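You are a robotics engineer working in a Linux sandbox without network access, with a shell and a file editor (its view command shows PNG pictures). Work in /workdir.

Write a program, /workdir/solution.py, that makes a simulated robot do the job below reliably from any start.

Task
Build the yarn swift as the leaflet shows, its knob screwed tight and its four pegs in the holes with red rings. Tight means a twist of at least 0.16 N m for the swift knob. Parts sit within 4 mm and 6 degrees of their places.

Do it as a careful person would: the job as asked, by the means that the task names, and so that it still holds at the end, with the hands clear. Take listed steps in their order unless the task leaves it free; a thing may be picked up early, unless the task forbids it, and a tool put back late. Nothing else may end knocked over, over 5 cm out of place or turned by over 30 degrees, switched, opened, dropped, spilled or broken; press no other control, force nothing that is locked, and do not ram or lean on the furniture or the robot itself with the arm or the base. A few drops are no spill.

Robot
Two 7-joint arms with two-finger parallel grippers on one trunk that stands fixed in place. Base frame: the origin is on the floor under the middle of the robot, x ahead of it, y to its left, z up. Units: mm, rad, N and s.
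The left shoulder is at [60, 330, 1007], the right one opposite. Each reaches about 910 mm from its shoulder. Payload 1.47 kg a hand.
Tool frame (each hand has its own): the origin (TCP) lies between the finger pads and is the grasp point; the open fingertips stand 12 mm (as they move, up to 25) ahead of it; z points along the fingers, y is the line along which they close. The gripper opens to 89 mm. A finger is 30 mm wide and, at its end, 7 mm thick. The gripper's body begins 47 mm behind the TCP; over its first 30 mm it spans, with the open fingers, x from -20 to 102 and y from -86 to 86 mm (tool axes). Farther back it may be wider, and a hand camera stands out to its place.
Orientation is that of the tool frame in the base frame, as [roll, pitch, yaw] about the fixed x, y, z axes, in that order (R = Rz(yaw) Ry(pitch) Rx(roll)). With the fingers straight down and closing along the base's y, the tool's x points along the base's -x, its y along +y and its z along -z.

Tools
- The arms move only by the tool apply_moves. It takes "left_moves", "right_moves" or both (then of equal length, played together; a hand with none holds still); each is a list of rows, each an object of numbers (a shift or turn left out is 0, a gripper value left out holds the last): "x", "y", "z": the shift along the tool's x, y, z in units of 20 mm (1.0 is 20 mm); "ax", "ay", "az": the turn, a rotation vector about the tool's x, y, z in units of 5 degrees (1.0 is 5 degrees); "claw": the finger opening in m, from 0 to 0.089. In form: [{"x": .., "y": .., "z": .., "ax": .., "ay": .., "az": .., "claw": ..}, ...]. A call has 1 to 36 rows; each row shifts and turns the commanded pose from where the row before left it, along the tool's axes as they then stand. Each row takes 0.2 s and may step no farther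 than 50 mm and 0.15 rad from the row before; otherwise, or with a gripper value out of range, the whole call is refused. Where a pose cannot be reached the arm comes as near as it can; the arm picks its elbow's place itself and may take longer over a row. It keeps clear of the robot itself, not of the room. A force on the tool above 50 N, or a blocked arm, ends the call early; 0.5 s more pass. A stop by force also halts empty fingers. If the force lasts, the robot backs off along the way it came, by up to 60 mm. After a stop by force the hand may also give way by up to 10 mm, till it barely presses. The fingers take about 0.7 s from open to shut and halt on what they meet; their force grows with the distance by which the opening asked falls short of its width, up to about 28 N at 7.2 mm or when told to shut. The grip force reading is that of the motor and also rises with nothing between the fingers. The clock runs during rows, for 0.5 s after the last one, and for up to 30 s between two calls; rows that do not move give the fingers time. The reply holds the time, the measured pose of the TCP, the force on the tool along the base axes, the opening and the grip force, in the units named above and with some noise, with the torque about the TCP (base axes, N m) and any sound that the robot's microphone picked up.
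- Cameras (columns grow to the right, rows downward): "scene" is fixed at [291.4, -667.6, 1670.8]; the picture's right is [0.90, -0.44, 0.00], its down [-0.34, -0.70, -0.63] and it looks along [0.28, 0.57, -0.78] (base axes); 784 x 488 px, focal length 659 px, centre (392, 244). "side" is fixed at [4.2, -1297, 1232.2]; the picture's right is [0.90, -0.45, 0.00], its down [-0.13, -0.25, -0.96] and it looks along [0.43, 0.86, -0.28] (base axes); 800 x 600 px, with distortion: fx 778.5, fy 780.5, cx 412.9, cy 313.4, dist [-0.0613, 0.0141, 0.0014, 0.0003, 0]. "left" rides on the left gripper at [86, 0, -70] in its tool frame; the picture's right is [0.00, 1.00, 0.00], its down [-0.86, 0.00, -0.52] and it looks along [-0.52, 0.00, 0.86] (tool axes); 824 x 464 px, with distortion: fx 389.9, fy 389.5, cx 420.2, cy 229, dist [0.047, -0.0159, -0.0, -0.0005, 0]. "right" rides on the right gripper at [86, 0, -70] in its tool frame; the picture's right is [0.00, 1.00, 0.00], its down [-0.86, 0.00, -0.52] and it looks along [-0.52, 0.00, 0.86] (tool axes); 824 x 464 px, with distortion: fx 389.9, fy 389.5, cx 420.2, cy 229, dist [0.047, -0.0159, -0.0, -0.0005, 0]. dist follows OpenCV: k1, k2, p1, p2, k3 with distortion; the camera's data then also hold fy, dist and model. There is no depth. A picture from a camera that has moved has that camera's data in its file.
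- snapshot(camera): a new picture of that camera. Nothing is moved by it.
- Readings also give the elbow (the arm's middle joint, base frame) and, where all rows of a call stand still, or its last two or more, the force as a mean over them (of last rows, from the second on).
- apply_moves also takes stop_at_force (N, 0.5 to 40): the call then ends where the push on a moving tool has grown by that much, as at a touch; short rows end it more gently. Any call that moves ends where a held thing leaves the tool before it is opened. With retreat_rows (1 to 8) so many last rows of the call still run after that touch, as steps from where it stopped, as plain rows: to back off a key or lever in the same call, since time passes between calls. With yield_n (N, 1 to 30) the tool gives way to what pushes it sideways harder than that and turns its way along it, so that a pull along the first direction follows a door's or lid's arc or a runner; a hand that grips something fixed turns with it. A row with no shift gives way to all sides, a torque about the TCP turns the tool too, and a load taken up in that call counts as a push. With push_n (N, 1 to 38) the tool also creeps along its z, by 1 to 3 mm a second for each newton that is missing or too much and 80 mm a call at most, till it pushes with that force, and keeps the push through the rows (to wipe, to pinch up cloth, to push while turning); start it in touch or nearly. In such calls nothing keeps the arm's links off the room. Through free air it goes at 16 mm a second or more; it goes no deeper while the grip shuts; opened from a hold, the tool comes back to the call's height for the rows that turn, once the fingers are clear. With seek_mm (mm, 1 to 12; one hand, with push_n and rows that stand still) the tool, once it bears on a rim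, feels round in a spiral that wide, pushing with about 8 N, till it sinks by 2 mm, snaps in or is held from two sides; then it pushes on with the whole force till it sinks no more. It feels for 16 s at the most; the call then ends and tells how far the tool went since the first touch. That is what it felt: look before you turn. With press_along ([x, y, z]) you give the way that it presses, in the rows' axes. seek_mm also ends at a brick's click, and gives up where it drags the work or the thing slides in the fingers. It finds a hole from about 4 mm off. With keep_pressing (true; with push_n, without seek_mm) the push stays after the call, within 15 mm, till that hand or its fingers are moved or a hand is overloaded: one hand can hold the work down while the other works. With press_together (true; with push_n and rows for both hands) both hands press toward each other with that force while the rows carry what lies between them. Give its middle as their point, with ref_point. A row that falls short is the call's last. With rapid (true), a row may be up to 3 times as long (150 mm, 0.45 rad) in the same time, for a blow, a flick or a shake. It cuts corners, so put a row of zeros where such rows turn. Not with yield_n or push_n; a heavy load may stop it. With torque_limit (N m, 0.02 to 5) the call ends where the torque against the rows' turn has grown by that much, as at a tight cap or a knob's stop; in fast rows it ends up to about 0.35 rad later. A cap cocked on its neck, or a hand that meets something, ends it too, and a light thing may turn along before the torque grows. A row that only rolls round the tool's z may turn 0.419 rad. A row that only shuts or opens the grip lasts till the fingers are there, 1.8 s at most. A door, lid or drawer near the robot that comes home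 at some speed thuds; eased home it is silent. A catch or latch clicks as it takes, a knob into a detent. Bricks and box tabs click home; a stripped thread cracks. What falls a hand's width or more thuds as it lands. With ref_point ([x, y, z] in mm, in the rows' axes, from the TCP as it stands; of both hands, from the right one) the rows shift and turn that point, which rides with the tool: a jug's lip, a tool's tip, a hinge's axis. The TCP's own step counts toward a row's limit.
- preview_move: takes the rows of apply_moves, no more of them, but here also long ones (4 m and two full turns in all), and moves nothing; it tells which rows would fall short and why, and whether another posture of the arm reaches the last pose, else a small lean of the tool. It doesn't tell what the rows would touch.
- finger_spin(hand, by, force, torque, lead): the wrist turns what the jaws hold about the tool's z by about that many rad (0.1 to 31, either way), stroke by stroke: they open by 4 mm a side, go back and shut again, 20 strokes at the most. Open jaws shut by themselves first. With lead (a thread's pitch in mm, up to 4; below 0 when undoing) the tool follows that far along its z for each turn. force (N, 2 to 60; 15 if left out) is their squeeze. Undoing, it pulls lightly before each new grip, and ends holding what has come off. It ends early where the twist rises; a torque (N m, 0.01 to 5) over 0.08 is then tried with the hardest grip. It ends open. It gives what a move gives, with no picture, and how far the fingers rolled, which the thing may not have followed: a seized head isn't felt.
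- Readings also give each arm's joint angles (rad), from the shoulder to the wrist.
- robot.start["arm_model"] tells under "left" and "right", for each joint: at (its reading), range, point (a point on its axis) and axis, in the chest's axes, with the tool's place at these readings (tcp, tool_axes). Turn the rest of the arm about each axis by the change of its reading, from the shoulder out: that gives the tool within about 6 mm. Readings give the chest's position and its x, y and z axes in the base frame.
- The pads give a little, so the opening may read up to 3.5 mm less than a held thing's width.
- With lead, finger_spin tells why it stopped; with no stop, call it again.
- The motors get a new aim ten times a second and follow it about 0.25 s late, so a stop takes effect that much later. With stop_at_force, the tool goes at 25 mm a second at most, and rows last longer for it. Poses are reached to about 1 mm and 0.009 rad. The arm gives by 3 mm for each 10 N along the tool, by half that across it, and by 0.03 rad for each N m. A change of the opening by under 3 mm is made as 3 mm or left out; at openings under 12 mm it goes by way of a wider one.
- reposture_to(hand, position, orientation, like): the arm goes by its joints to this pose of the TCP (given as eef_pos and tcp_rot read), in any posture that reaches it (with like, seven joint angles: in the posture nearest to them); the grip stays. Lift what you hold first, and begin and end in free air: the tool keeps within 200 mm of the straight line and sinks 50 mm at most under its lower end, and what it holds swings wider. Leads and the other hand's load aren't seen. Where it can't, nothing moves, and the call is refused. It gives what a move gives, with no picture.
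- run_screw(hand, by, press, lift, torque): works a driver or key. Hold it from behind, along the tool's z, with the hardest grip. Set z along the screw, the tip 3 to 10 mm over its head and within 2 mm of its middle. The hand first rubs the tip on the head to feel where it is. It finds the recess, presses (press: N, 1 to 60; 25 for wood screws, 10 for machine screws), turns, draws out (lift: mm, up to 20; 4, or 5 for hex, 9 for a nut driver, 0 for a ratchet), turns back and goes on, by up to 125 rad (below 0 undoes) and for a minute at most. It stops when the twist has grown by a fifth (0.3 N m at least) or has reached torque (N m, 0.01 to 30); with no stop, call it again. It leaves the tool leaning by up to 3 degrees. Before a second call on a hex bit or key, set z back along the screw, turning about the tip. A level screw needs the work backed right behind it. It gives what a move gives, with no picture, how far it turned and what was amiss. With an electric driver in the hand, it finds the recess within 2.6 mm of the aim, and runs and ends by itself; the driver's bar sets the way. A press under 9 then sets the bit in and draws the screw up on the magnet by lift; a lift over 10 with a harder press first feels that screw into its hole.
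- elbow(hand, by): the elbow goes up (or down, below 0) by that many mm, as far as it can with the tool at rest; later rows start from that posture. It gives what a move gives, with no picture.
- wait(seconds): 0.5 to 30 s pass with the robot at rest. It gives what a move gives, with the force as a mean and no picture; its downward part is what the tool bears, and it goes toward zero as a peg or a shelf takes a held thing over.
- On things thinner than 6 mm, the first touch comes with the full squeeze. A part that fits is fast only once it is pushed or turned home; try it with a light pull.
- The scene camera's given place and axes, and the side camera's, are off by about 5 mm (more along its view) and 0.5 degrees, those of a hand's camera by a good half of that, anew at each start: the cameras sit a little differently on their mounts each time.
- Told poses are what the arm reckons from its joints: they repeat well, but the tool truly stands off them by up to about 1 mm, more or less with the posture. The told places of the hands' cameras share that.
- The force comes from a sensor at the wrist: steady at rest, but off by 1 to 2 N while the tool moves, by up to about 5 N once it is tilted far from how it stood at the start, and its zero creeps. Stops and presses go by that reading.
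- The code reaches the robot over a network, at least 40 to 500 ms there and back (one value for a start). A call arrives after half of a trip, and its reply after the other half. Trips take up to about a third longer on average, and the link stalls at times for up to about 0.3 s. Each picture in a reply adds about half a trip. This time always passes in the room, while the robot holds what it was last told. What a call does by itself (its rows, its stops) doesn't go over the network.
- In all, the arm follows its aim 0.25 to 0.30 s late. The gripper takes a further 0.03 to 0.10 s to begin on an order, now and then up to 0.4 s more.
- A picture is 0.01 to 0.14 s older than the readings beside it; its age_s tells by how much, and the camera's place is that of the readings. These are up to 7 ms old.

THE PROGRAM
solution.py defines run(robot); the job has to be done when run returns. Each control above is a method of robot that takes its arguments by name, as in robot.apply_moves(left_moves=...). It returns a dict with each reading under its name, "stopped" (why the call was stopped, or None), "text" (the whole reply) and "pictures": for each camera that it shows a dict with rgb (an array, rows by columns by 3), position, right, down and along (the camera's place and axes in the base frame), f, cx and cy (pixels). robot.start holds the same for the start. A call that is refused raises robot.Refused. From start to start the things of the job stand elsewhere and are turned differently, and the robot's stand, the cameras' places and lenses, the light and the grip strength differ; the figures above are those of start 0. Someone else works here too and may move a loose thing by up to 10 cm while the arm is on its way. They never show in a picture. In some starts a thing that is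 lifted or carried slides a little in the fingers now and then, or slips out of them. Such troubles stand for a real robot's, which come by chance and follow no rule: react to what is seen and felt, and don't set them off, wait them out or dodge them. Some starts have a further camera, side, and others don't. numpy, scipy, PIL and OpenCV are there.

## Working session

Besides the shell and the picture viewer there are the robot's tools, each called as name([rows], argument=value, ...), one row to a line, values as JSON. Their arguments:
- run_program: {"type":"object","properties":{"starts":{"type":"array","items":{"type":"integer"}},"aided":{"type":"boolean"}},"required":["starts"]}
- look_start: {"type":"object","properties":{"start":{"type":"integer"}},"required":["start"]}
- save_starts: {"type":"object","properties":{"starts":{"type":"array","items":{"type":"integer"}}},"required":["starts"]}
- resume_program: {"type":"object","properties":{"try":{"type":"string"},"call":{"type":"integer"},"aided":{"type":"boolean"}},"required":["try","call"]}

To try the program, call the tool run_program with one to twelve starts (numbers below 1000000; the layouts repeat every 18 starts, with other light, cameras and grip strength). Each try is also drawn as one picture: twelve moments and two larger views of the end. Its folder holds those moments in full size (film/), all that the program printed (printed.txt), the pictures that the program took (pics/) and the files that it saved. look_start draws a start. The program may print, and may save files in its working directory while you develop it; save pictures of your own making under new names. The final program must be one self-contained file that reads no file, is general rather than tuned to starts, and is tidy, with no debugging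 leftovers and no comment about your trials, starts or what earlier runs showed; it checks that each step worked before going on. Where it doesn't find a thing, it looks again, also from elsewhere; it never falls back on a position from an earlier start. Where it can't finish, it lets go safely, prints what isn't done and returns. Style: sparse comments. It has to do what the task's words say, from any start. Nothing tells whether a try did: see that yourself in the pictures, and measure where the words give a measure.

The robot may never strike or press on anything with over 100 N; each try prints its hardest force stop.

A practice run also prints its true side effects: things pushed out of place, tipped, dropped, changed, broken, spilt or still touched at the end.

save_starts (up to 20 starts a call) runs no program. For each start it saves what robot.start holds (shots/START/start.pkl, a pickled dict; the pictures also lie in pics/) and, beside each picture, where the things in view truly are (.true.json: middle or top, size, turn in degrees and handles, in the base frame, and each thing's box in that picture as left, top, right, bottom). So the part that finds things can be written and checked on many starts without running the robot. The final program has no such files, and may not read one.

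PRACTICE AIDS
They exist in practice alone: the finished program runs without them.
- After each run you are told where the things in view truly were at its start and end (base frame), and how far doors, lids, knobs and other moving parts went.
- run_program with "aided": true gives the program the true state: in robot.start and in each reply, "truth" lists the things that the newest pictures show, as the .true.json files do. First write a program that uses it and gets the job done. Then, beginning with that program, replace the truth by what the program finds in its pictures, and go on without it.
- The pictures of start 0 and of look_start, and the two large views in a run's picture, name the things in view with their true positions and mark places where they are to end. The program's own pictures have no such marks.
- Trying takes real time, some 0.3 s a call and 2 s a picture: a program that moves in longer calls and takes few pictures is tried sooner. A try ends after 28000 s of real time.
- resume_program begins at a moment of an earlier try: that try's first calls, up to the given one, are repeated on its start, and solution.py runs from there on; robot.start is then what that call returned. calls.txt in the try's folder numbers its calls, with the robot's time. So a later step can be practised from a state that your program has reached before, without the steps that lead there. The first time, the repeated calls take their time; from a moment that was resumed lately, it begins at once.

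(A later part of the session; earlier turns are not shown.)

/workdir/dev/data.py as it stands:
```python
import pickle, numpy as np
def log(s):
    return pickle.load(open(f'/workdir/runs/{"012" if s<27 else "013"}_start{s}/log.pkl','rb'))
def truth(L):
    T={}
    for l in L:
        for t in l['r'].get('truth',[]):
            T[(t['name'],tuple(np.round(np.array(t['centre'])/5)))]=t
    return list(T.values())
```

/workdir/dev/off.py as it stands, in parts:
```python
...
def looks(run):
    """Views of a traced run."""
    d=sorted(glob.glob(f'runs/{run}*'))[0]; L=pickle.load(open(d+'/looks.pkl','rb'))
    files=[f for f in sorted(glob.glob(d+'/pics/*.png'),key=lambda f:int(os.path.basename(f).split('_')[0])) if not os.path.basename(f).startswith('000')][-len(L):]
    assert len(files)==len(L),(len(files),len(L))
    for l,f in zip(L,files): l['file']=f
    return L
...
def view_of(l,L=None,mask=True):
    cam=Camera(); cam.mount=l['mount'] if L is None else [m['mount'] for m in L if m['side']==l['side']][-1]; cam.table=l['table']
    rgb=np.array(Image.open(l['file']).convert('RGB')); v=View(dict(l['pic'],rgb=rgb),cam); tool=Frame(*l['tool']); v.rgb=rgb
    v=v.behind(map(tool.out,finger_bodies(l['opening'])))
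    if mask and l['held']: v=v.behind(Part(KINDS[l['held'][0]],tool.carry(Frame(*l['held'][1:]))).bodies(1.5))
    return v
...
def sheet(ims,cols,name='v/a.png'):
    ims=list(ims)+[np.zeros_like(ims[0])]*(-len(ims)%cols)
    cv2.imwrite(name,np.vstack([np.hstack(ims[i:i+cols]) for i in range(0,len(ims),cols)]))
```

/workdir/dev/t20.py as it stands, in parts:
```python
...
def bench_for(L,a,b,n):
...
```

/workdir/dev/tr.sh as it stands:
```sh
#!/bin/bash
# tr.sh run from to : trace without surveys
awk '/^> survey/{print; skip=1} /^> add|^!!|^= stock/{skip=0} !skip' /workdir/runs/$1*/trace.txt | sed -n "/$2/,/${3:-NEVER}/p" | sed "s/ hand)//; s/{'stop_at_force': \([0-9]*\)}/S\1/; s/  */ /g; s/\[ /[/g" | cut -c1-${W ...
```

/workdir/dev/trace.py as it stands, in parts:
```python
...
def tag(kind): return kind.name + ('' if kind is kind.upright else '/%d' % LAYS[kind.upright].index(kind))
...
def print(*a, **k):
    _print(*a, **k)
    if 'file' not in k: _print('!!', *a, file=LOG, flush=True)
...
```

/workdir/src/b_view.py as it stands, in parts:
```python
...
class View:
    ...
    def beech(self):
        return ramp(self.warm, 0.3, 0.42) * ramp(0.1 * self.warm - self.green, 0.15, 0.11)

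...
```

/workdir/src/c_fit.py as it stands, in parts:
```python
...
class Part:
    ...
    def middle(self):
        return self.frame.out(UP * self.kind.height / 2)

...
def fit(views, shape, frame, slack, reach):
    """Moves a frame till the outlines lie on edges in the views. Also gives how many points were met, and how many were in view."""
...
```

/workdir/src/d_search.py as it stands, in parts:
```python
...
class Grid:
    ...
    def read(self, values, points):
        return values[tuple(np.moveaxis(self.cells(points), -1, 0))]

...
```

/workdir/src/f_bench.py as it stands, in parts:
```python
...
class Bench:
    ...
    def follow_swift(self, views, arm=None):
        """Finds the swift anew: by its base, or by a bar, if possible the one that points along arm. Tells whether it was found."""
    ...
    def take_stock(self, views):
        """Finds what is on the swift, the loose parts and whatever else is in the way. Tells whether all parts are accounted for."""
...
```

```bash
cd /workdir && cat dev/t20.py; cat dev/pics.py; cat dev/off.py; grep -n -e '^> survey' -e '^= stock' -e '^!!' runs/047_start10/trace.txt | cut -c1-200 | head -30
```

```text
# replay the stock-taking of traced surveys: t20.py RUN [RUN ...]
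import sys
UPTO='g'
exec(open('dev/off.py').read())
import re
def surveys(d):
    """(first pic, last pic, built count) of each stock line"""
    out=[];pic=0
    for l in open(d+'/trace.txt'):
        m=re.match(r'  pic (\d+)',l)
        if m: pic=int(m[1])
        m=re.match(r'= stock (\d+) (\d+)',l)
        if m: out.append((pic-int(m[1]),pic,int(m[2])))
    return out
def bench_for(L,a,b,n):
    V=[view_of(l,L) for l in L[a:b]]; B=Bench(); B.z=L[-1]['z']
    sw=next((l['swift'] for l in L[b:b+1] if l['swift']),None) or L[b-1]['swift']
    B.swift=Frame.level(*sw) if sw else None
    yaws=[0,0,90,0]
    if n>2 and L[a]['swift']: B.swift=Frame.level(*L[a]['swift'])
    if n>2:
        t=[t for l in L[a:b] for t in l['truth'] if t['name']=='lower swift arm']
        if t: B.swift=Frame.level(B.swift.origin,t[0]['yaw'])
    for k,y in list(zip(STEPS,yaws))[:min(n-1,4)]: B.built.append(Part(k,Frame.level(UP*k.seat,y)))
    T={}
    for l in L[a:b]:
        for t in l['truth']: T[(t['name'],tuple(np.round(np.array(t['centre'])/5)))]=t
    return V,B,list(T.values())
def share(views,peg):
    axis = peg.frame.carry(peg.kind.lay).out(np.outer(np.linspace(25, 100, 16), UP))
    wood, seen = sum(np.sum(view.sample(axis, view.walnut() * view.clear), 1) for view in views); return wood/(seen+1)
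KEY={'lower arm':'lower','upper arm':'upper','bearing ring':'bearing ring','peg':'swift peg','knob':'swift knob'}
if __name__=='__main__':
  for run in sys.argv[1:]:
    for d in sorted(glob.glob(f'runs/{run}*')):
        L=looks(os.path.basename(d)+'/..'*0)
        for a,b,n in surveys(d):
            if (a and b-a>6) or b-a>12: continue
            t0=time.time(); V,B,T=bench_for(L,a,b,n); ok=B.follow_swift(V) and B.take_stock(V); notes=[]
            for p in B.loose:
                t=min((t for t in T if KEY[p.kind.name] in t['name']),key=lambda t:np.linalg.norm(t['centre']-p.middle),default=None)
                e=np.linalg.norm(t['centre']-p.middle) if t else 999; tilt=np.degrees(np.arccos(min(1,p.frame.axes[2,2])))
                if e>3.5 or tilt>0.1 or t['tilt']>2 or p.kind is not p.kind.upright:
                    _,m,v=fit(V,p.kind.shape,p.frame,FREE,2); up=p.frame.axes@(p.kind.lay.axes[:,2] if p.kind is not p.kind.upright else UP)
                    notes.append(f"{tag(p.kind)} e={e:.0f} tilt {np.degrees(np.arccos(np.clip(up[2],-1,1))):.0f}/{t and t['tilt']} {m}/{v}"+(' w%.2f'%share(V,p) if p.kind.upright is PEG else '')+(f" FALSE {p.middle.round()}" if e>8 else ''))
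            print(os.path.basename(d),a,b,n,ok,[k.name for k in set(STEPS) if B.missing(k)],notes,'%.0fs'%(time.time()-t0),flush=True)
import sys
UPTO='g'
exec(open('dev/off.py').read())
ims=[]
for a in sys.argv[1:]:
    run,ns=a.split(':'); L=looks(run)
    for n in map(int,ns.split(',')):
        l=L[n-1]; v=view_of(l,mask=False); tool=Frame(*l['tool'])
        items=[(KINDS[l['held'][0]].shape,tool.carry(Frame(*l['held'][1:])))] if l['held'] else []
        im=draw(v,items,1); cv2.putText(im,f'{run} {n}',(5,20),0,0.6,(255,255,255),2); ims.append(im)
        print(run,n,[(t['name'],np.round(t['centre'],1).tolist(),t['tilt']) for t in l['truth'] if any(k in t['name'] for k in ('arm','knob','base'))])
sheet(ims,2)
import sys,time,glob; sys.path.insert(0,'dev')
from data import *
for f in sorted(glob.glob('src/[a-%s]_*.py'%globals().get('UPTO','f'))): exec(open(f).read())
np.set_printoptions(suppress=True,precision=2,linewidth=200)
CAMERA_AT = np.array([86.0, 0.0, -70.0]); CAMERA_AXES = np.array([[0, 1, 0], [-0.8555, 0, -0.5178], [-0.5178, 0, 0.8555]])
def mkview(pic,cam,op=88.8):
    v=View(pic,cam); axes=v.told[1].T@CAMERA_AXES; tool=Frame(v.told[0]-axes@CAMERA_AT,axes); v.rgb=pic['rgb']
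    return v.behind(map(tool.out,finger_bodies(op)))
import pickle,os
from PIL import Image
def looks(run):
    """Views of a traced run."""
    d=sorted(glob.glob(f'runs/{run}*'))[0]; L=pickle.load(open(d+'/looks.pkl','rb'))
    files=[f for f in sorted(glob.glob(d+'/pics/*.png'),key=lambda f:int(os.path.basename(f).split('_')[0])) if not os.path.basename(f).startswith('000')][-len(L):]
    assert len(files)==len(L),(len(files),len(L))
    for l,f in zip(L,files): l['file']=f
    return L
KINDS={k.name:k for k in (BASE,RING,LOWER,UPPER,KNOB,PEG)}|{'%s/%d'%(k.name,i):f for k in LAYS for i,f in enumerate(LAYS[k])}
def tag(kind): return kind.name + ('' if kind is kind.upright else '/%d' % LAYS[kind.upright].index(kind))
def view_of(l,L=None,mask=True):
    cam=Camera(); cam.mount=l['mount'] if L is None else [m['mount'] for m in L if m['side']==l['side']][-1]; cam.table=l['table']
    rgb=np.array(Image.open(l['file']).convert('RGB')); v=View(dict(l['pic'],rgb=rgb),cam); tool=Frame(*l['tool']); v.rgb=rgb
    v=v.behind(map(tool.out,finger_bodies(l['opening'])))
    if mask and l['held']: v=v.behind(Part(KINDS[l['held'][0]],tool.carry(Frame(*l['held'][1:]))).bodies(1.5))
    return v
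def draw(v,items,scale=2,crop=None):
    im=cv2.resize((v.rgb[...,::-1]*(0.7+0.3*v.clear[...,None])).astype(np.uint8),None,fx=scale,fy=scale,interpolation=cv2.INTER_CUBIC); pts=[]
    for shape,frame in items:
        for _,p,_,_ in shape(frame.into(v.place)):
            for uv in v.project(frame.out(p)):
                uv=uv*scale+(scale-1)/2; pts.append(uv); cv2.circle(im,tuple(np.round(uv*8).astype(int)),9,(0,255,255),-1,cv2.LINE_AA,3)
    if crop:
        c=np.clip(np.median(pts,0).astype(int),crop,np.array(im.shape[1::-1])-crop); im=im[c[1]-crop:c[1]+crop,c[0]-crop:c[0]+crop]
    return im
def sheet(ims,cols,name='v/a.png'):
    ims=list(ims)+[np.zeros_like(ims[0])]*(-len(ims)%cols)
    cv2.imwrite(name,np.vstack([np.hstack(ims[i:i+cols]) for i in range(0,len(ims),cols)]))
6:> survey (after call 5)
88:= stock 12 1 [('lower arm', [597.0, 143.0, 731.0], 177), ('upper arm', [619.0, -399.0, 731.0], 170), ('bearing ring', [495.0, -62.0, 728.0], 0), ('knob', [488.0, -202.0, 729.0], 0), ('peg', [596.0,
105:!! DROP bearing ring [545.9 -74.6 797.4  20.   -0.    0. ]
107:!! Setback: dropped on purpose.
111:> survey (after call 76)
174:= stock 6 1 [('lower arm', [597.0, 143.0, 731.0], 177), ('upper arm', [619.0, -400.0, 731.0], 170), ('bearing ring', [546.0, -75.0, 728.0], 0), ('knob', [488.0, -202.0, 729.0], 0), ('peg', [596.0,
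239:!! DROP lower arm [586.1  69.3 885.6 -15.1  10.   -0. ]
241:!! Setback: dropped on purpose.
245:> survey (after call 150)
356:= stock 6 2 [('upper arm', [619.0, -400.0, 731.0], 171), ('knob', [488.0, -202.0, 729.0], 0), ('peg', [605.0, -281.0, 783.0], 0), ('peg', [669.0, -275.0, 783.0], 0), ('lower arm/1', [658.0, 60.0, 
464:= stock 12 2 [('upper arm', [619.0, -399.0, 731.0], 170), ('knob', [488.0, -202.0, 729.0], 0), ('peg', [669.0, -275.0, 783.0], 0), ('peg', [605.0, -281.0, 783.0], 0)]
583:= stock 18 2 [('upper arm', [619.0, -400.0, 731.0], 170), ('knob', [488.0, -202.0, 729.0], 0), ('peg', [605.0, -281.0, 783.0], 0), ('peg', [669.0, -275.0, 783.0], 0)]
585:!! Setback: no lower arm is seen lying about.
586:> survey (after call 234)
697:= stock 6 2 [('upper arm', [619.0, -400.0, 730.0], 170), ('knob', [488.0, -202.0, 729.0], 0), ('peg', [605.0, -281.0, 783.0], 0), ('peg', [669.0, -275.0, 783.0], 0), ('lower arm/1', [658.0, 60.0, 
804:= stock 12 2 [('upper arm', [619.0, -399.0, 730.0], 170), ('knob', [487.0, -202.0, 729.0], 0), ('peg', [669.0, -274.0, 783.0], 0), ('peg', [605.0, -281.0, 783.0], 0)]
921:= stock 18 2 [('upper arm', [619.0, -399.0, 730.0], 170), ('knob', [487.0, -202.0, 729.0], 0), ('peg', [669.0, -275.0, 783.0], 0), ('peg', [605.0, -281.0, 783.0], 0)]
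923:!! Setback: no lower arm is seen lying about.
924:> survey (after call 318)
1035:= stock 6 2 [('upper arm', [619.0, -399.0, 731.0], 171), ('knob', [488.0, -202.0, 729.0], 0), ('peg', [605.0, -281.0, 783.0], 0), ('peg', [669.0, -275.0, 783.0], 0), ('lower arm/1', [654.0, 60.0,
1142:= stock 12 2 [('upper arm', [619.0, -399.0, 731.0], 170), ('knob', [487.0, -202.0, 729.0], 0), ('peg', [669.0, -274.0, 783.0], 0), ('peg', [605.0, -281.0, 783.0], 0)]
1257:= stock 18 2 [('upper arm', [619.0, -399.0, 731.0], 170), ('knob', [488.0, -202.0, 729.0], 0), ('peg', [669.0, -274.0, 783.0], 0), ('peg', [605.0, -281.0, 783.0], 0)]
1259:!! Setback: no lower arm is seen lying about.
1260:> survey (after call 402)
1375:= stock 6 2 [('upper arm', [619.0, -399.0, 730.0], 171), ('knob', [488.0, -202.0, 729.0], 0), ('peg', [605.0, -281.0, 783.0], 0), ('peg', [669.0, -275.0, 783.0], 0), ('lower arm/1', [629.0, 57.0,
1482:= stock 12 2 [('upper arm', [619.0, -399.0, 730.0], 170), ('knob', [487.0, -202.0, 729.0], 0), ('peg', [669.0, -274.0, 783.0], 0), ('peg', [605.0, -281.0, 783.0], 0)]
1599:= stock 18 2 [('upper arm', [619.0, -399.0, 730.0], 170), ('knob', [488.0, -202.0, 729.0], 0), ('peg', [669.0, -274.0, 783.0], 0), ('peg', [605.0, -281.0, 783.0], 0)]
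1601:!! Setback: no lower arm is seen lying about.
1602:> survey (after call 486)
1713:= stock 6 2 [('upper arm', [619.0, -399.0, 731.0], 171), ('knob', [488.0, -202.0, 729.0], 0), ('peg', [605.0, -281.0, 783.0], 0), ('peg', [669.0, -274.0, 783.0], 0), ('lower arm/1', [654.0, 60.0,
```

View /workdir/runs/047_start10/film.png

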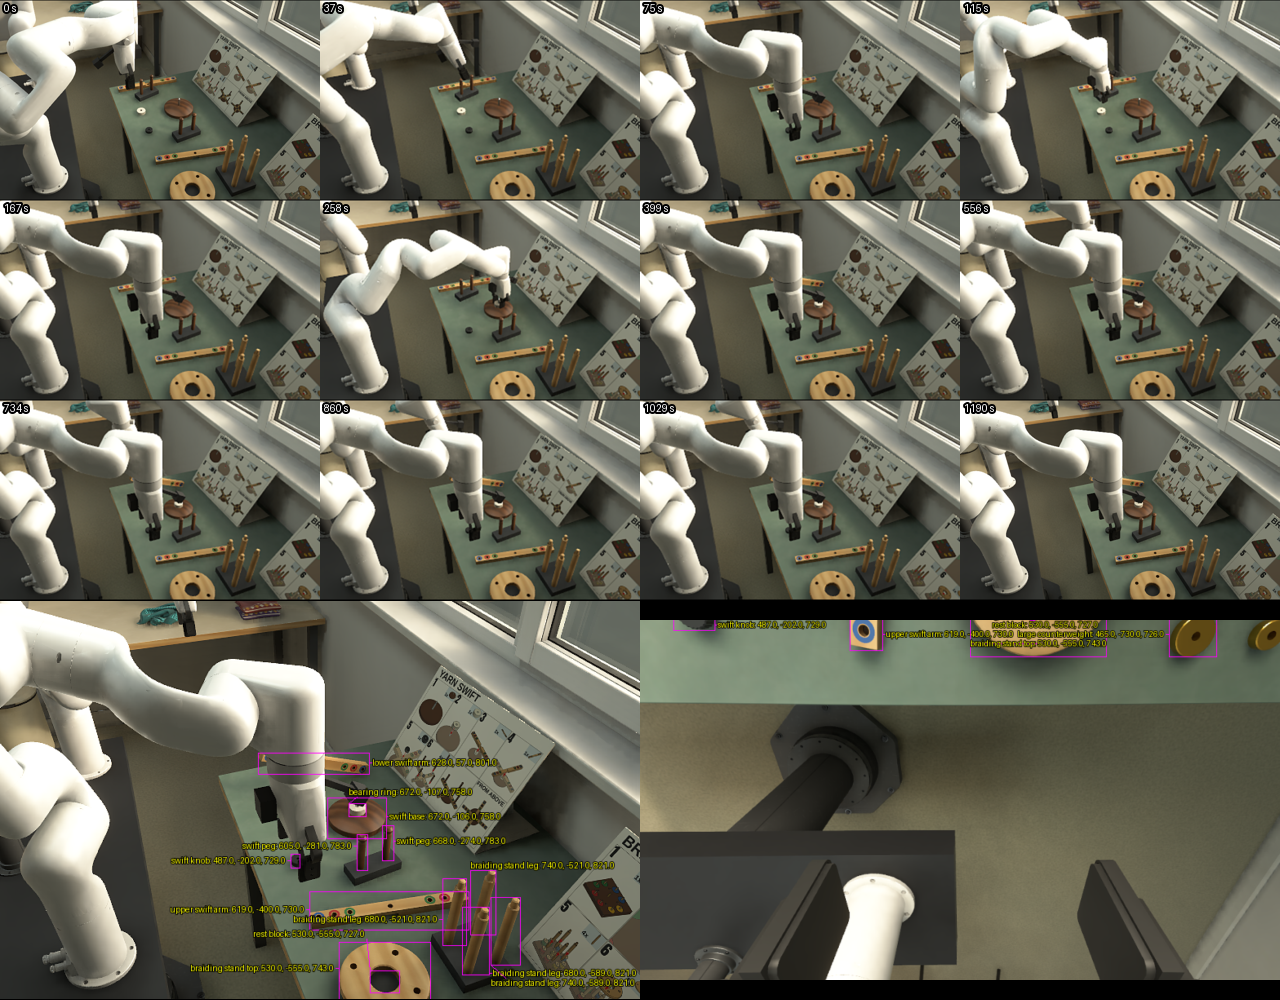

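```bash
cd /workdir && grep -n -e '  pic ' runs/047_start10/trace.txt | awk -F: '$1>245 && $1<585' | cut -c1-40 | tr '\n' ' '; sed -n 356p runs/047_start10/trace.txt; python3 dev/pics.py 047_start10:27,28,29,33,34,35 | cut -c1-200
```

```text
248:  pic 27 call 154  j [ 0.4 -0.1  0.3 251:  pic 28 call 158  j [ 0.6  0.3 -0.1 254:  pic 29 call 162  j [ 0.4 -0.3 -0.3 259:  pic 30 call 168  j [ 0.5 -0.3 -0.  262:  pic 31 call 172  j [ 0.1  0.2  0.3 265:  pic 32 call 176  j [-0.4 -0.3  0.3 359:  pic 33 call 182  j [ 0.8  0.1 -0.  362:  pic 34 call 186  j [ 1.   0.8 -0.6 365:  pic 35 call 190  j [-0.1 -0.1  0.4 370:  pic 36 call 196  j [ 0.3 -0.3  0.  373:  pic 37 call 200  j [-0.1  0.2  0.3 376:  pic 38 call 204  j [ 0.2 -0.1 -0.5 467:  pic 39 call 210  j [ 0.5 -0.1  0.  470:  pic 40 call 214  j [ 0.1  0.3  0.3 473:  pic 41 call 218  j [ 0.5 -0.2 -0.5 478:  pic 42 call 224  j [ 0.2 -0.1  0.3 481:  pic 43 call 228  j [ 0.8  0.5 -0.5 484:  pic 44 call 232  j [-0.2 -0.2  0.3 = stock 6 2 [('upper arm', [619.0, -400.0, 731.0], 171), ('knob', [488.0, -202.0, 729.0], 0), ('peg', [605.0, -281.0, 783.0], 0), ('peg', [669.0, -275.0, 783.0], 0), ('lower arm/1', [658.0, 60.0, 788.0], 7)]
047_start10 27 [('swift base', [672.0, -106.0, 758.0], 0), ('lower swift arm', [628.0, 57.0, 801.0], 90), ('upper swift arm', [619.0, -400.0, 730.0], 0), ('swift knob', [487.0, -202.0, 729.0], 0)]
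047_start10 28 [('swift base', [672.0, -106.0, 758.0], 0), ('lower swift arm', [628.0, 57.0, 801.0], 90), ('upper swift arm', [619.0, -400.0, 730.0], 0), ('swift knob', [487.0, -202.0, 729.0], 0)]
047_start10 29 [('swift base', [672.0, -106.0, 758.0], 0), ('lower swift arm', [628.0, 57.0, 801.0], 90), ('upper swift arm', [619.0, -400.0, 730.0], 0), ('swift knob', [487.0, -202.0, 729.0], 0)]
047_start10 33 [('swift base', [672.0, -106.0, 758.0], 0), ('lower swift arm', [628.0, 57.0, 801.0], 90), ('upper swift arm', [619.0, -400.0, 730.0], 0), ('swift knob', [487.0, -202.0, 729.0], 0)]
047_start10 34 [('swift base', [672.0, -106.0, 758.0], 0), ('lower swift arm', [628.0, 57.0, 801.0], 90), ('upper swift arm', [619.0, -400.0, 730.0], 0), ('swift knob', [487.0, -202.0, 729.0], 0)]
047_start10 35 [('swift base', [672.0, -106.0, 758.0], 0), ('lower swift arm', [628.0, 57.0, 801.0], 90), ('upper swift arm', [619.0, -400.0, 730.0], 0), ('swift knob', [487.0, -202.0, 729.0], 0)]
```

View /workdir/v/a.png

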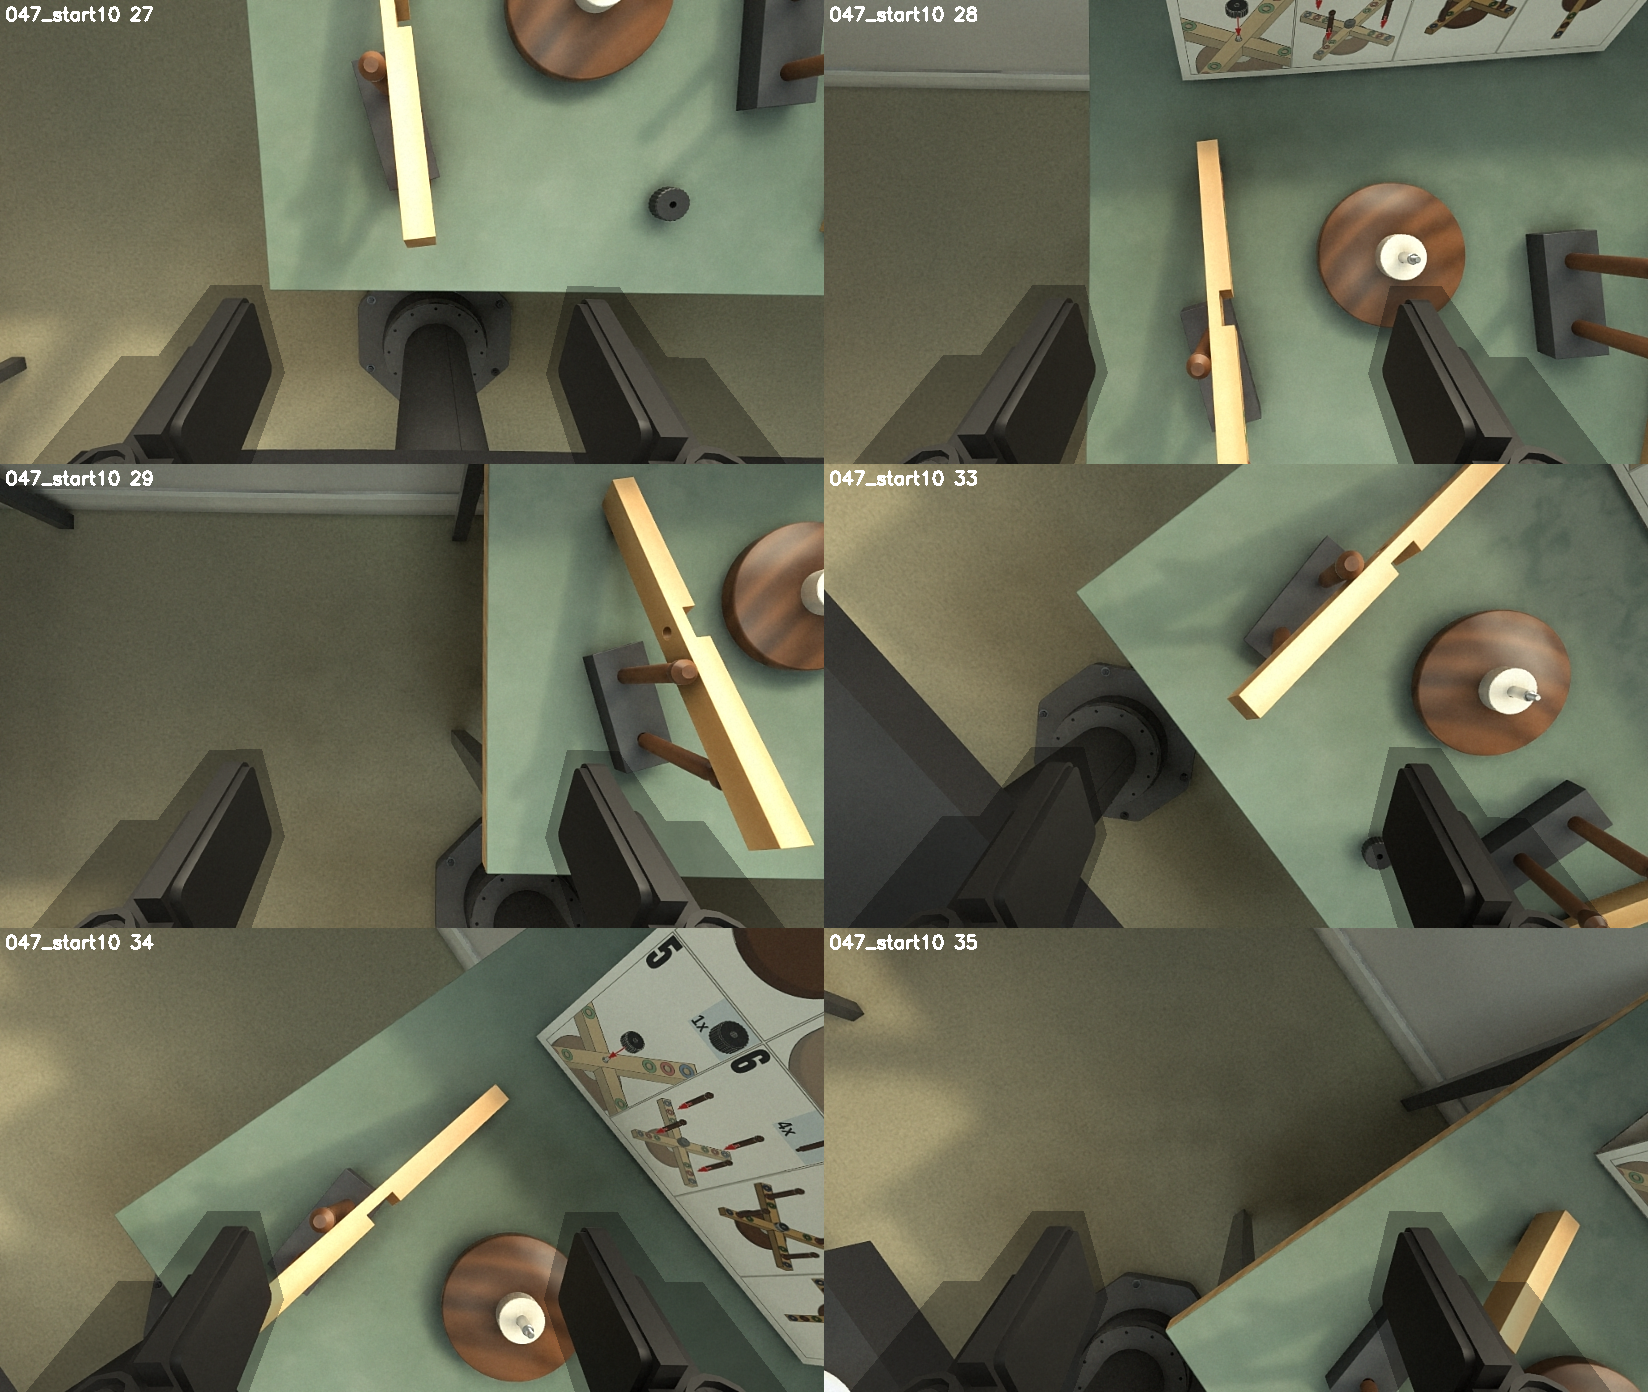

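```bash
cd /workdir && cat > dev/t32.py <<'E'
import sys
sys.argv=sys.argv[:1]+['none']+sys.argv[1:]
exec(open('dev/t20.py').read().split("if __name__")[0])
run,a,b,n=sys.argv[2],*map(int,sys.argv[3:6])
L=looks(run); V,B,T=bench_for(L,a,b,n); B.follow_swift(V)
print([(t['name'],t['centre'],t['yaw'],t['tilt']) for t in T if 'swift' in t['name']])
_m=matches
def matches(views,guesses,slack=None,reach=8.0,least=0.5,overall=0.0):
    rows=[]
    for g in guesses:
        f,m,v=fit(views,g.kind.shape,g.frame,slack or g.kind.slack,reach); p=Part(g.kind,f)
        rows.append((m-0.3*v,tag(g.kind),g.middle.round().tolist(),p.middle.round().tolist(),round(f.yaw),round(np.degrees(np.arccos(min(1,f.axes[2,2])))),int(m),int(v)))
    print('--',len(guesses))
    for r in sorted(rows,reverse=True)[:5]: print('   ',*r[1:])
    return _m(views,guesses,slack,reach,least,overall)
B.take_stock(V); print([(tag(p.kind),p.middle.round().tolist()) for p in B.loose])
E
python3 dev/t32.py 047_start10 26 32 2 2>&1 | cut -c1-600; python3 dev/t32.py 047_start10 26 38 2 2>&1 | tail -22 | cut -c1-300
```

```text
[('swift base', [672.0, -106.0, 758.0], 133.0, 0), ('lower swift arm', [628.0, 57.0, 801.0], 7.0, 90), ('upper swift arm', [619.0, -400.0, 730.0], -9.0, 0), ('swift peg', [524.0, 47.0, 784.0], -70.0, 14), ('swift peg', [594.0, 71.0, 783.0], -81.0, 2), ('swift peg', [605.0, -281.0, 783.0], -84.0, 0), ('swift peg', [668.0, -274.0, 783.0], -84.0, 0), ('swift knob', [487.0, -202.0, 729.0], 165.0, 0)]
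-- 1
    lower arm [673.0, -107.0, 776.0] [673.0, -108.0, 777.0] 49 0 37 1302
-- 1
    lower arm [673.0, -107.0, 776.0] [673.0, -108.0, 777.0] 141 0 31 1294
-- 2
    upper arm [619.0, -399.0, 730.0] [619.0, -400.0, 731.0] 171 0 712 751
    lower arm [619.0, -399.0, 730.0] [619.0, -400.0, 731.0] 171 0 647 754
-- 6
    knob [485.0, -204.0, 729.0] [488.0, -202.0, 729.0] 0 0 240 294
    knob [530.0, -561.0, 729.0] [539.0, -562.0, 729.0] 0 0 34 104
    knob [671.0, -507.0, 729.0] [673.0, -506.0, 729.0] 0 0 71 228
    knob [752.0, -576.0, 729.0] [748.0, -571.0, 729.0] 0 0 32 104
    knob [674.0, -570.0, 729.0] [673.0, -571.0, 729.0] 0 0 18 104
-- 4
    peg [608.0, -279.0, 783.0] [605.0, -281.0, 783.0] 0 0 335 338
    peg [671.0, -270.0, 783.0] [669.0, -275.0, 783.0] 0 0 285 293
    peg [593.0, 75.0, 783.0] [595.0, 72.0, 783.0] 0 0 237 445
    peg [512.0, -372.0, 783.0] [507.0, -378.0, 783.0] 0 0 41 202
-- 14
    peg [593.0, 75.0, 783.0] [595.0, 71.0, 783.0] -54 2 286 444
    peg [593.0, 75.0, 783.0] [595.0, 71.0, 783.0] 28 2 283 445
    peg [512.0, -372.0, 783.0] [513.0, -377.0, 776.0] 175 19 68 202
    peg [512.0, -372.0, 783.0] [509.0, -369.0, 765.0] -128 26 51 197
    peg [512.0, -372.0, 783.0] [508.0, -379.0, 771.0] -7 8 50 194
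-- 30
    lower arm/1 [659.0, 61.0, 780.0] [658.0, 60.0, 788.0] 7 25 452 800
    lower arm/1 [659.0, 61.0, 780.0] [658.0, 60.0, 788.0] -173 25 439 803
    lower arm/1 [639.0, 58.0, 787.0] [643.0, 59.0, 794.0] 7 24 322 834
    lower arm/1 [639.0, 58.0, 787.0] [628.0, 58.0, 792.0] 7 22 285 847
    lower arm/1 [618.0, 55.0, 794.0] [624.0, 57.0, 793.0] 7 20 271 840
-- 12
    peg/0 [874.0, -144.0, 792.0] [876.0, -146.0, 791.0] 120 45 59 201
    peg/0 [883.0, -159.0, 777.0] [891.0, -162.0, 763.0] -56 39 50 204
    peg/0 [865.0, -130.0, 806.0] [872.0, -136.0, 797.0] 114 53 54 218
    peg/0 [883.0, -159.0, 777.0] [892.0, -165.0, 761.0] 125 96 49 203
    peg/0 [874.0, -144.0, 792.0] [875.0, -143.0, 786.0] 121 46 51 216
[('upper arm', [619.0, -400.0, 731.0]), ('knob', [488.0, -202.0, 729.0]), ('peg', [605.0, -281.0, 783.0]), ('peg', [669.0, -275.0, 783.0]), ('lower arm/1', [658.0, 60.0, 788.0])]
    peg [608.0, -279.0, 783.0] [605.0, -281.0, 783.0] 0 0 593 607
    peg [593.0, 72.0, 783.0] [595.0, 72.0, 783.0] 0 0 429 745
    peg [512.0, -372.0, 783.0] [507.0, -378.0, 783.0] 0 0 63 293
-- 14
    peg [593.0, 72.0, 783.0] [595.0, 71.0, 784.0] 43 1 501 745
    peg [593.0, 72.0, 783.0] [595.0, 71.0, 784.0] -107 2 498 745
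    peg [512.0, -372.0, 783.0] [511.0, -377.0, 770.0] -3 9 123 279
    peg [512.0, -372.0, 783.0] [513.0, -377.0, 776.0] -173 18 96 282
    peg [512.0, -372.0, 783.0] [513.0, -379.0, 777.0] 115 17 78 298
-- 30
    lower arm/1 [732.0, -590.0, 775.0] [745.0, -595.0, 807.0] -50 13 63 188
    lower arm/1 [732.0, -590.0, 775.0] [746.0, -599.0, 801.0] -50 16 62 189
    lower arm/1 [744.0, -607.0, 766.0] [744.0, -597.0, 802.0] -51 25 62 197
    lower arm/2 [744.0, -607.0, 766.0] [759.0, -619.0, 774.0] 130 16 79 254
    lower arm/1 [744.0, -607.0, 766.0] [761.0, -614.0, 818.0] 130 11 50 161
-- 12
    peg/0 [873.0, -142.0, 790.0] [870.0, -141.0, 795.0] -48 42 105 402
    peg/0 [873.0, -142.0, 790.0] [876.0, -144.0, 785.0] 123 40 107 423
    peg/0 [883.0, -156.0, 775.0] [890.0, -161.0, 765.0] -56 47 103 411
    peg/0 [873.0, -142.0, 790.0] [876.0, -144.0, 784.0] 122 47 107 428
    peg/0 [873.0, -142.0, 790.0] [876.0, -143.0, 783.0] 122 34 105 430
[('upper arm', [619.0, -399.0, 731.0]), ('knob', [488.0, -202.0, 729.0]), ('peg', [669.0, -275.0, 783.0]), ('peg', [605.0, -281.0, 783.0])]
```

```bash
cd /workdir && W=200 dev/tr.sh 047_start9 'DROP peg' | grep -v -e agree -e swing | sed -n '1,200p' | awk '/cross had to be turned/{f=1} f' | head -50
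```

```text
!! Setback: the cross had to be turned aside.
 #659 1430s l [517.7 -10. 1019.8] F [0.8 1.4 0.1] op 42.0 
 #661 1434s l [400.2 479.7 1040.4] F [0.7 0.6 -0.1] op 42.0 
> survey (after call 661)
= stock 6 5 [('peg', [620.0, 114.0, 784.0], 0), ('peg', [680.0, 91.0, 784.0], 0), ('peg', [638.0, -222.0, 784.0], 32), ('peg/0', [659.0, -145.0, 730.0], 177)]
> add peg (after call 689)
> pick right (after call 689)
 #691 1489s r [681.9 -146. 829.5] F [-0.7 0.2 0.5] op 32.8 
 pic 119 call 693 j [0.3 0.8 0. 1.3 -0. 1. 0.3]
 fit peg/0 1 [657.6 -144.7 720.7] 176.6 moved [1.3 -0. 0. ] lean 0.0 34/45
 #694 1493s r [680.2 -146.4 828.3] F [-0.8 0.1 0.5] op 32.8 
 #695 1497s r [681.1 -146.2 807.4] F [-0.6 -0.3 2.4] op 32.4 S6 row 15 (right: FORCE 
 #696 1499s r [681. -145.7 806.9] F [-0.5 -0.6 3.2] op 32.8 S6 row 5 (right: FORCE 
 #697 1501s r [680.7 -146.4 876.5] F [-0.8 0.1 0.6] op 32.8 
!! Setback: the peg is not between the fingers.
 #698 1503s r [680.8 -146.5 1019. ] F [-0.6 0. 0.8] op 32.8 
 #700 1509s r [400. -480.5 1040.2] F [-0.7 0.3 0.4] op 32.8 
> survey (after call 700)
= stock 6 5 [('peg', [620.0, 114.0, 784.0], 0), ('peg', [680.0, 91.0, 784.0], 0), ('peg', [639.0, -222.0, 784.0], -5), ('peg/0', [646.0, -144.0, 730.0], -4)]
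> add peg (after call 728)
> pick right (after call 728)
 #730 1560s r [622.8 -142.4 828.2] F [-1.1 0.2 0.1] op 32.4 
 pic 126 call 732 j [0.3 0.6 -0. 1.7 0. 0.9 0.4]
 fit peg/0 1 [646.4 -144.6 720.6] -4.2 moved [0.6 -0.6 -0. ] lean 0.0 67/93
 #733 1563s r [623.1 -142.6 828.9] F [-1. 0.2 0.3] op 32.4 
 #734 1571s r [623.7 -142.7 766.9] F [-1. -0.1 0.9] op 32.4 S6 row 35 (right: FORCE 
 #735 1572s r [623.7 -142.7 766.8] F [-1.9 -0.5 1.7] op 32.4 S6 row 4 (right: FORCE 
 #736 1575s r [623.3 -143.3 836.5] F [-1.1 0.4 0.3] op 32.4 
!! Setback: the peg is not between the fingers.
 #737 1577s r [623.6 -143.2 1018.5] F [-0.8 0.6 0.3] op 32.4 
 #739 1582s r [400. -479.8 1040.2] F [-0.9 0.3 0.4] op 32.4 
> survey (after call 739)
= stock 6 5 [('peg', [620.0, 114.0, 784.0], 0), ('peg', [680.0, 91.0, 784.0], 0), ('peg', [638.0, -222.0, 784.0], -8), ('peg/0', [659.0, -145.0, 730.0], 176)]
> add peg (after call 767)
> pick right (after call 767)
 #769 1633s r [682.3 -145.8 829.3] F [-0.7 0.2 0.3] op 32.8 
 pic 133 call 771 j [0.3 0.8 0. 1.4 -0. 1. 0.4]
 fit peg/0 1 [657.6 -145. 720.6] 176.4 moved [1.1 0.2 0. ] lean 0.0 43/53
 #772 1636s r [680.4 -146.2 829.3] F [-0.9 0.5 0.3] op 32.8 
 #773 1640s r [681.4 -146.1 807.3] F [-0.8 0. 1.8] op 32.4 S6 row 15 (right: FORCE 
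 #774 1642s r [681.3 -146.1 807.2] F [-0.3 -0.6 2.4] op 32.4 S6 row 5 (right: FORCE 
 #775 1644s r [681. -146.2 876.1] F [-0.9 0.5 0.3] op 32.8 
!! Setback: the peg is not between the fingers.
 #776 1646s r [680.8 -146.6 1018.1] F [-1.2 0.3 -0.2] op 32.8 
 #778 1650s r [400.3 -479.8 1040.8] F [-0.7 0.6 0.3] op 32.8 
!! Not done: peg not on, peg not on, peg not on, peg not on
```

```bash
cd /workdir && W=200 dev/tr.sh 047_start4 'DROP peg' | grep -v -e swing | awk '/cross had to be turned/{f=1} f' | head -50
```

```text
!! Setback: the cross had to be turned aside.
 #562 1115s r [546.5 -163.8 1020.6] F [-0.6 0. 0.3] op 42.5 
 #564 1119s r [400.8 -479.6 1039.3] F [-0.3 0.2 0.2] op 42.2 
> survey (after call 564)
= stock 6 5 [('peg', [554.0, 43.0, 784.0], 0), ('peg', [595.0, -261.0, 784.0], 0), ('peg', [532.0, -274.0, 784.0], 0), ('peg/0', [599.0, 8.0, 730.0], -3)]
> add peg (after call 592)
> pick left (after call 592)
 #594 1166s l [576.5 8.6 829.8] F [-0.2 0.6 0.3] op 33.3 
 pic 100 call 596 j [0.6 0.6 -0. 1.6 0. 0.9 0.5]
 fit peg/0 1 [599.8 7.1 720.6] -3.1 moved [0.5 -0.4 -0.1] lean 0.0 93/125
 agree 0.71 62 99/125
 #597 1170s l [576.4 8.7 828.1] F [-0.2 0.6 0.4] op 33.3 
 #598 1175s l [577.4 8.1 787.6] F [-0.1 0.6 1.5] op 33.3 S6 row 24 (left: FORCE 
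 #599 1176s l [577.6 8.2 787.4] F [-0.1 0.6 1.1] op 33.3 S6 row 4 (left: FORCE 
 #600 1178s l [576.8 8.7 857.5] F [-0.1 0.5 0.4] op 33.3 
!! Setback: the peg is not between the fingers.
 #601 1180s l [576.1 8.6 1019.3] F [0. 0.5 0.1] op 33.3 
 #603 1185s l [400. 480.4 1040.2] F [-0. 0.5 0.5] op 33.3 
> survey (after call 603)
= stock 6 5 [('peg', [554.0, 43.0, 784.0], 0), ('peg', [595.0, -261.0, 784.0], 0), ('peg', [533.0, -274.0, 784.0], 0), ('peg/0', [586.0, 8.0, 730.0], -3)]
> add peg (after call 631)
> pick left (after call 631)
 #633 1230s l [563.4 9.1 829.1] F [0. 0.5 0.6] op 32.6 
 pic 107 call 635 j [0.6 0.6 0. 1.7 0. 0.9 0.5]
 fit peg/0 1 [590.6 7.6 720.6] -3.8 moved [4.3 -0.5 -0. ] lean 0.0 58/119
 agree 0.48 29 64/118
 #636 1232s l [567.4 8.5 829.2] F [-0.2 0.4 0.5] op 32.6 
 #637 1238s l [568.3 8. 790.3] F [-0.1 0.2 1.3] op 32.6 S6 row 24 (left: FORCE 
 #638 1239s l [568.7 8.5 790.3] F [-0.1 0.2 1.2] op 32.6 S6 row 4 (left: FORCE 
 #639 1241s l [567.9 9.3 860.2] F [-0.3 0.5 0.4] op 32.6 
!! Setback: the peg is not between the fingers.
 #640 1242s l [567. 9.2 1019.5] F [0. 0.6 0. ] op 32.6 
 #642 1246s l [400.1 480.2 1040.3] F [-0.1 0.5 0.3] op 32.6 
> survey (after call 642)
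= stock 6 5 [('peg', [553.0, 44.0, 784.0], 0), ('peg', [595.0, -261.0, 784.0], 0), ('peg', [532.0, -274.0, 784.0], 0), ('peg/0', [599.0, 8.0, 730.0], -2)]
> add peg (after call 670)
> pick right (after call 670)
 #672 1293s r [576.2 8.5 830.1] F [-0.1 -0.1 0.2] op 32.3 
 pic 114 call 674 j [0.3 0.7 0.4 1.5 -0.3 1. -2.4]
 fit peg/0 1 [599.3 8.5 720.7] -1.9 moved [0.1 0.9 -0.1] lean 0.0 78/121
 agree 0.62 48 85/122
 #675 1296s r [576.6 9.4 829. ] F [0. -0.1 0.2] op 32.3 
 #676 1302s r [576.9 9.9 790. ] F [-0.2 -0.2 1.1] op 32.3 S6 row 23 (right: FORCE 
 #677 1303s r [577.3 10.3 790. ] F [0.1 -0.1 1.5] op 32.3 S6 row 4 (right: FORCE 
 #678 1305s r [576.9 9.1 859.7] F [-0.3 -0.1 0.4] op 32.3 
!! Setback: the peg is not between the fingers.
 #679 1307s r [575.6 9.3 1019.9] F [-0.3 -0.1 0.2] op 32.3 
 #681 1311s r [399.9 -480. 1039.6] F [-0.1 0. 0.3] op 32.3 
> survey (after call 681)
= stock 6 5 [('peg', [554.0, 44.0, 784.0], 0), ('peg', [595.0, -261.0, 784.0], 0), ('peg', [532.0, -274.0, 784.0], 0), ('peg/0', [599.0, 8.0, 730.0], -3)]
```

```bash
cd /workdir && cat > dev/t33.py <<'E'
UPTO='g'
exec(open('dev/off.py').read())
L=looks('047_start10')
ims=[]
for n,pts in ((27,[(415,150),(420,220),(400,50),(600,3)]),(28,[(405,400),(385,180),(578,250),(600,30)]),(33,[(480,180),(620,50),(680,225)])):
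    v=view_of(L[n-1],L)
    for x,y in pts: print(n,x,y,v.rgb[y,x],'w %.2f g %.2f l %.2f beech %.2f'%(v.warm[y,x],v.green[y,x],v.light[y,x],v.beech()[y,x]))
for n in (27,28,31,33,37,43):
    v=view_of(L[n-1],L); b=v.beech()
    ims+= [cv2.resize(v.rgb[...,::-1],None,fx=.5,fy=.5),cv2.resize((np.dstack([b]*3)*255).astype(np.uint8),None,fx=.5,fy=.5)]
sheet(ims,4)
E
python3 dev/t33.py
```

```text
27 415 150 [254 255 212] w 0.11 g -0.06 l 0.53 beech 0.00
27 420 220 [255 254 210] w 0.11 g -0.06 l 0.53 beech 0.00
27 400 50 [255 255 214] w 0.10 g -0.07 l 0.53 beech 0.00
27 600 3 [255 255 240] w -0.01 g -0.12 l 0.57 beech 0.00
28 405 400 [255 246 178] w 0.30 g -0.01 l 0.70 beech 0.03
28 385 180 [251 205 138] w 0.52 g -0.06 l 0.56 beech 0.87
28 578 250 [240 230 195] w 0.14 g -0.09 l 0.68 beech 0.00
28 600 30 [166 168 151] w 0.06 g -0.09 l 0.23 beech 0.00
33 480 180 [255 254 210] w 0.11 g -0.06 l 0.63 beech 0.00
33 620 50 [251 223 160] w 0.36 g -0.05 l 0.49 beech 0.52
33 680 225 [214 208 185] w 0.06 g -0.10 l 0.46 beech 0.00
```

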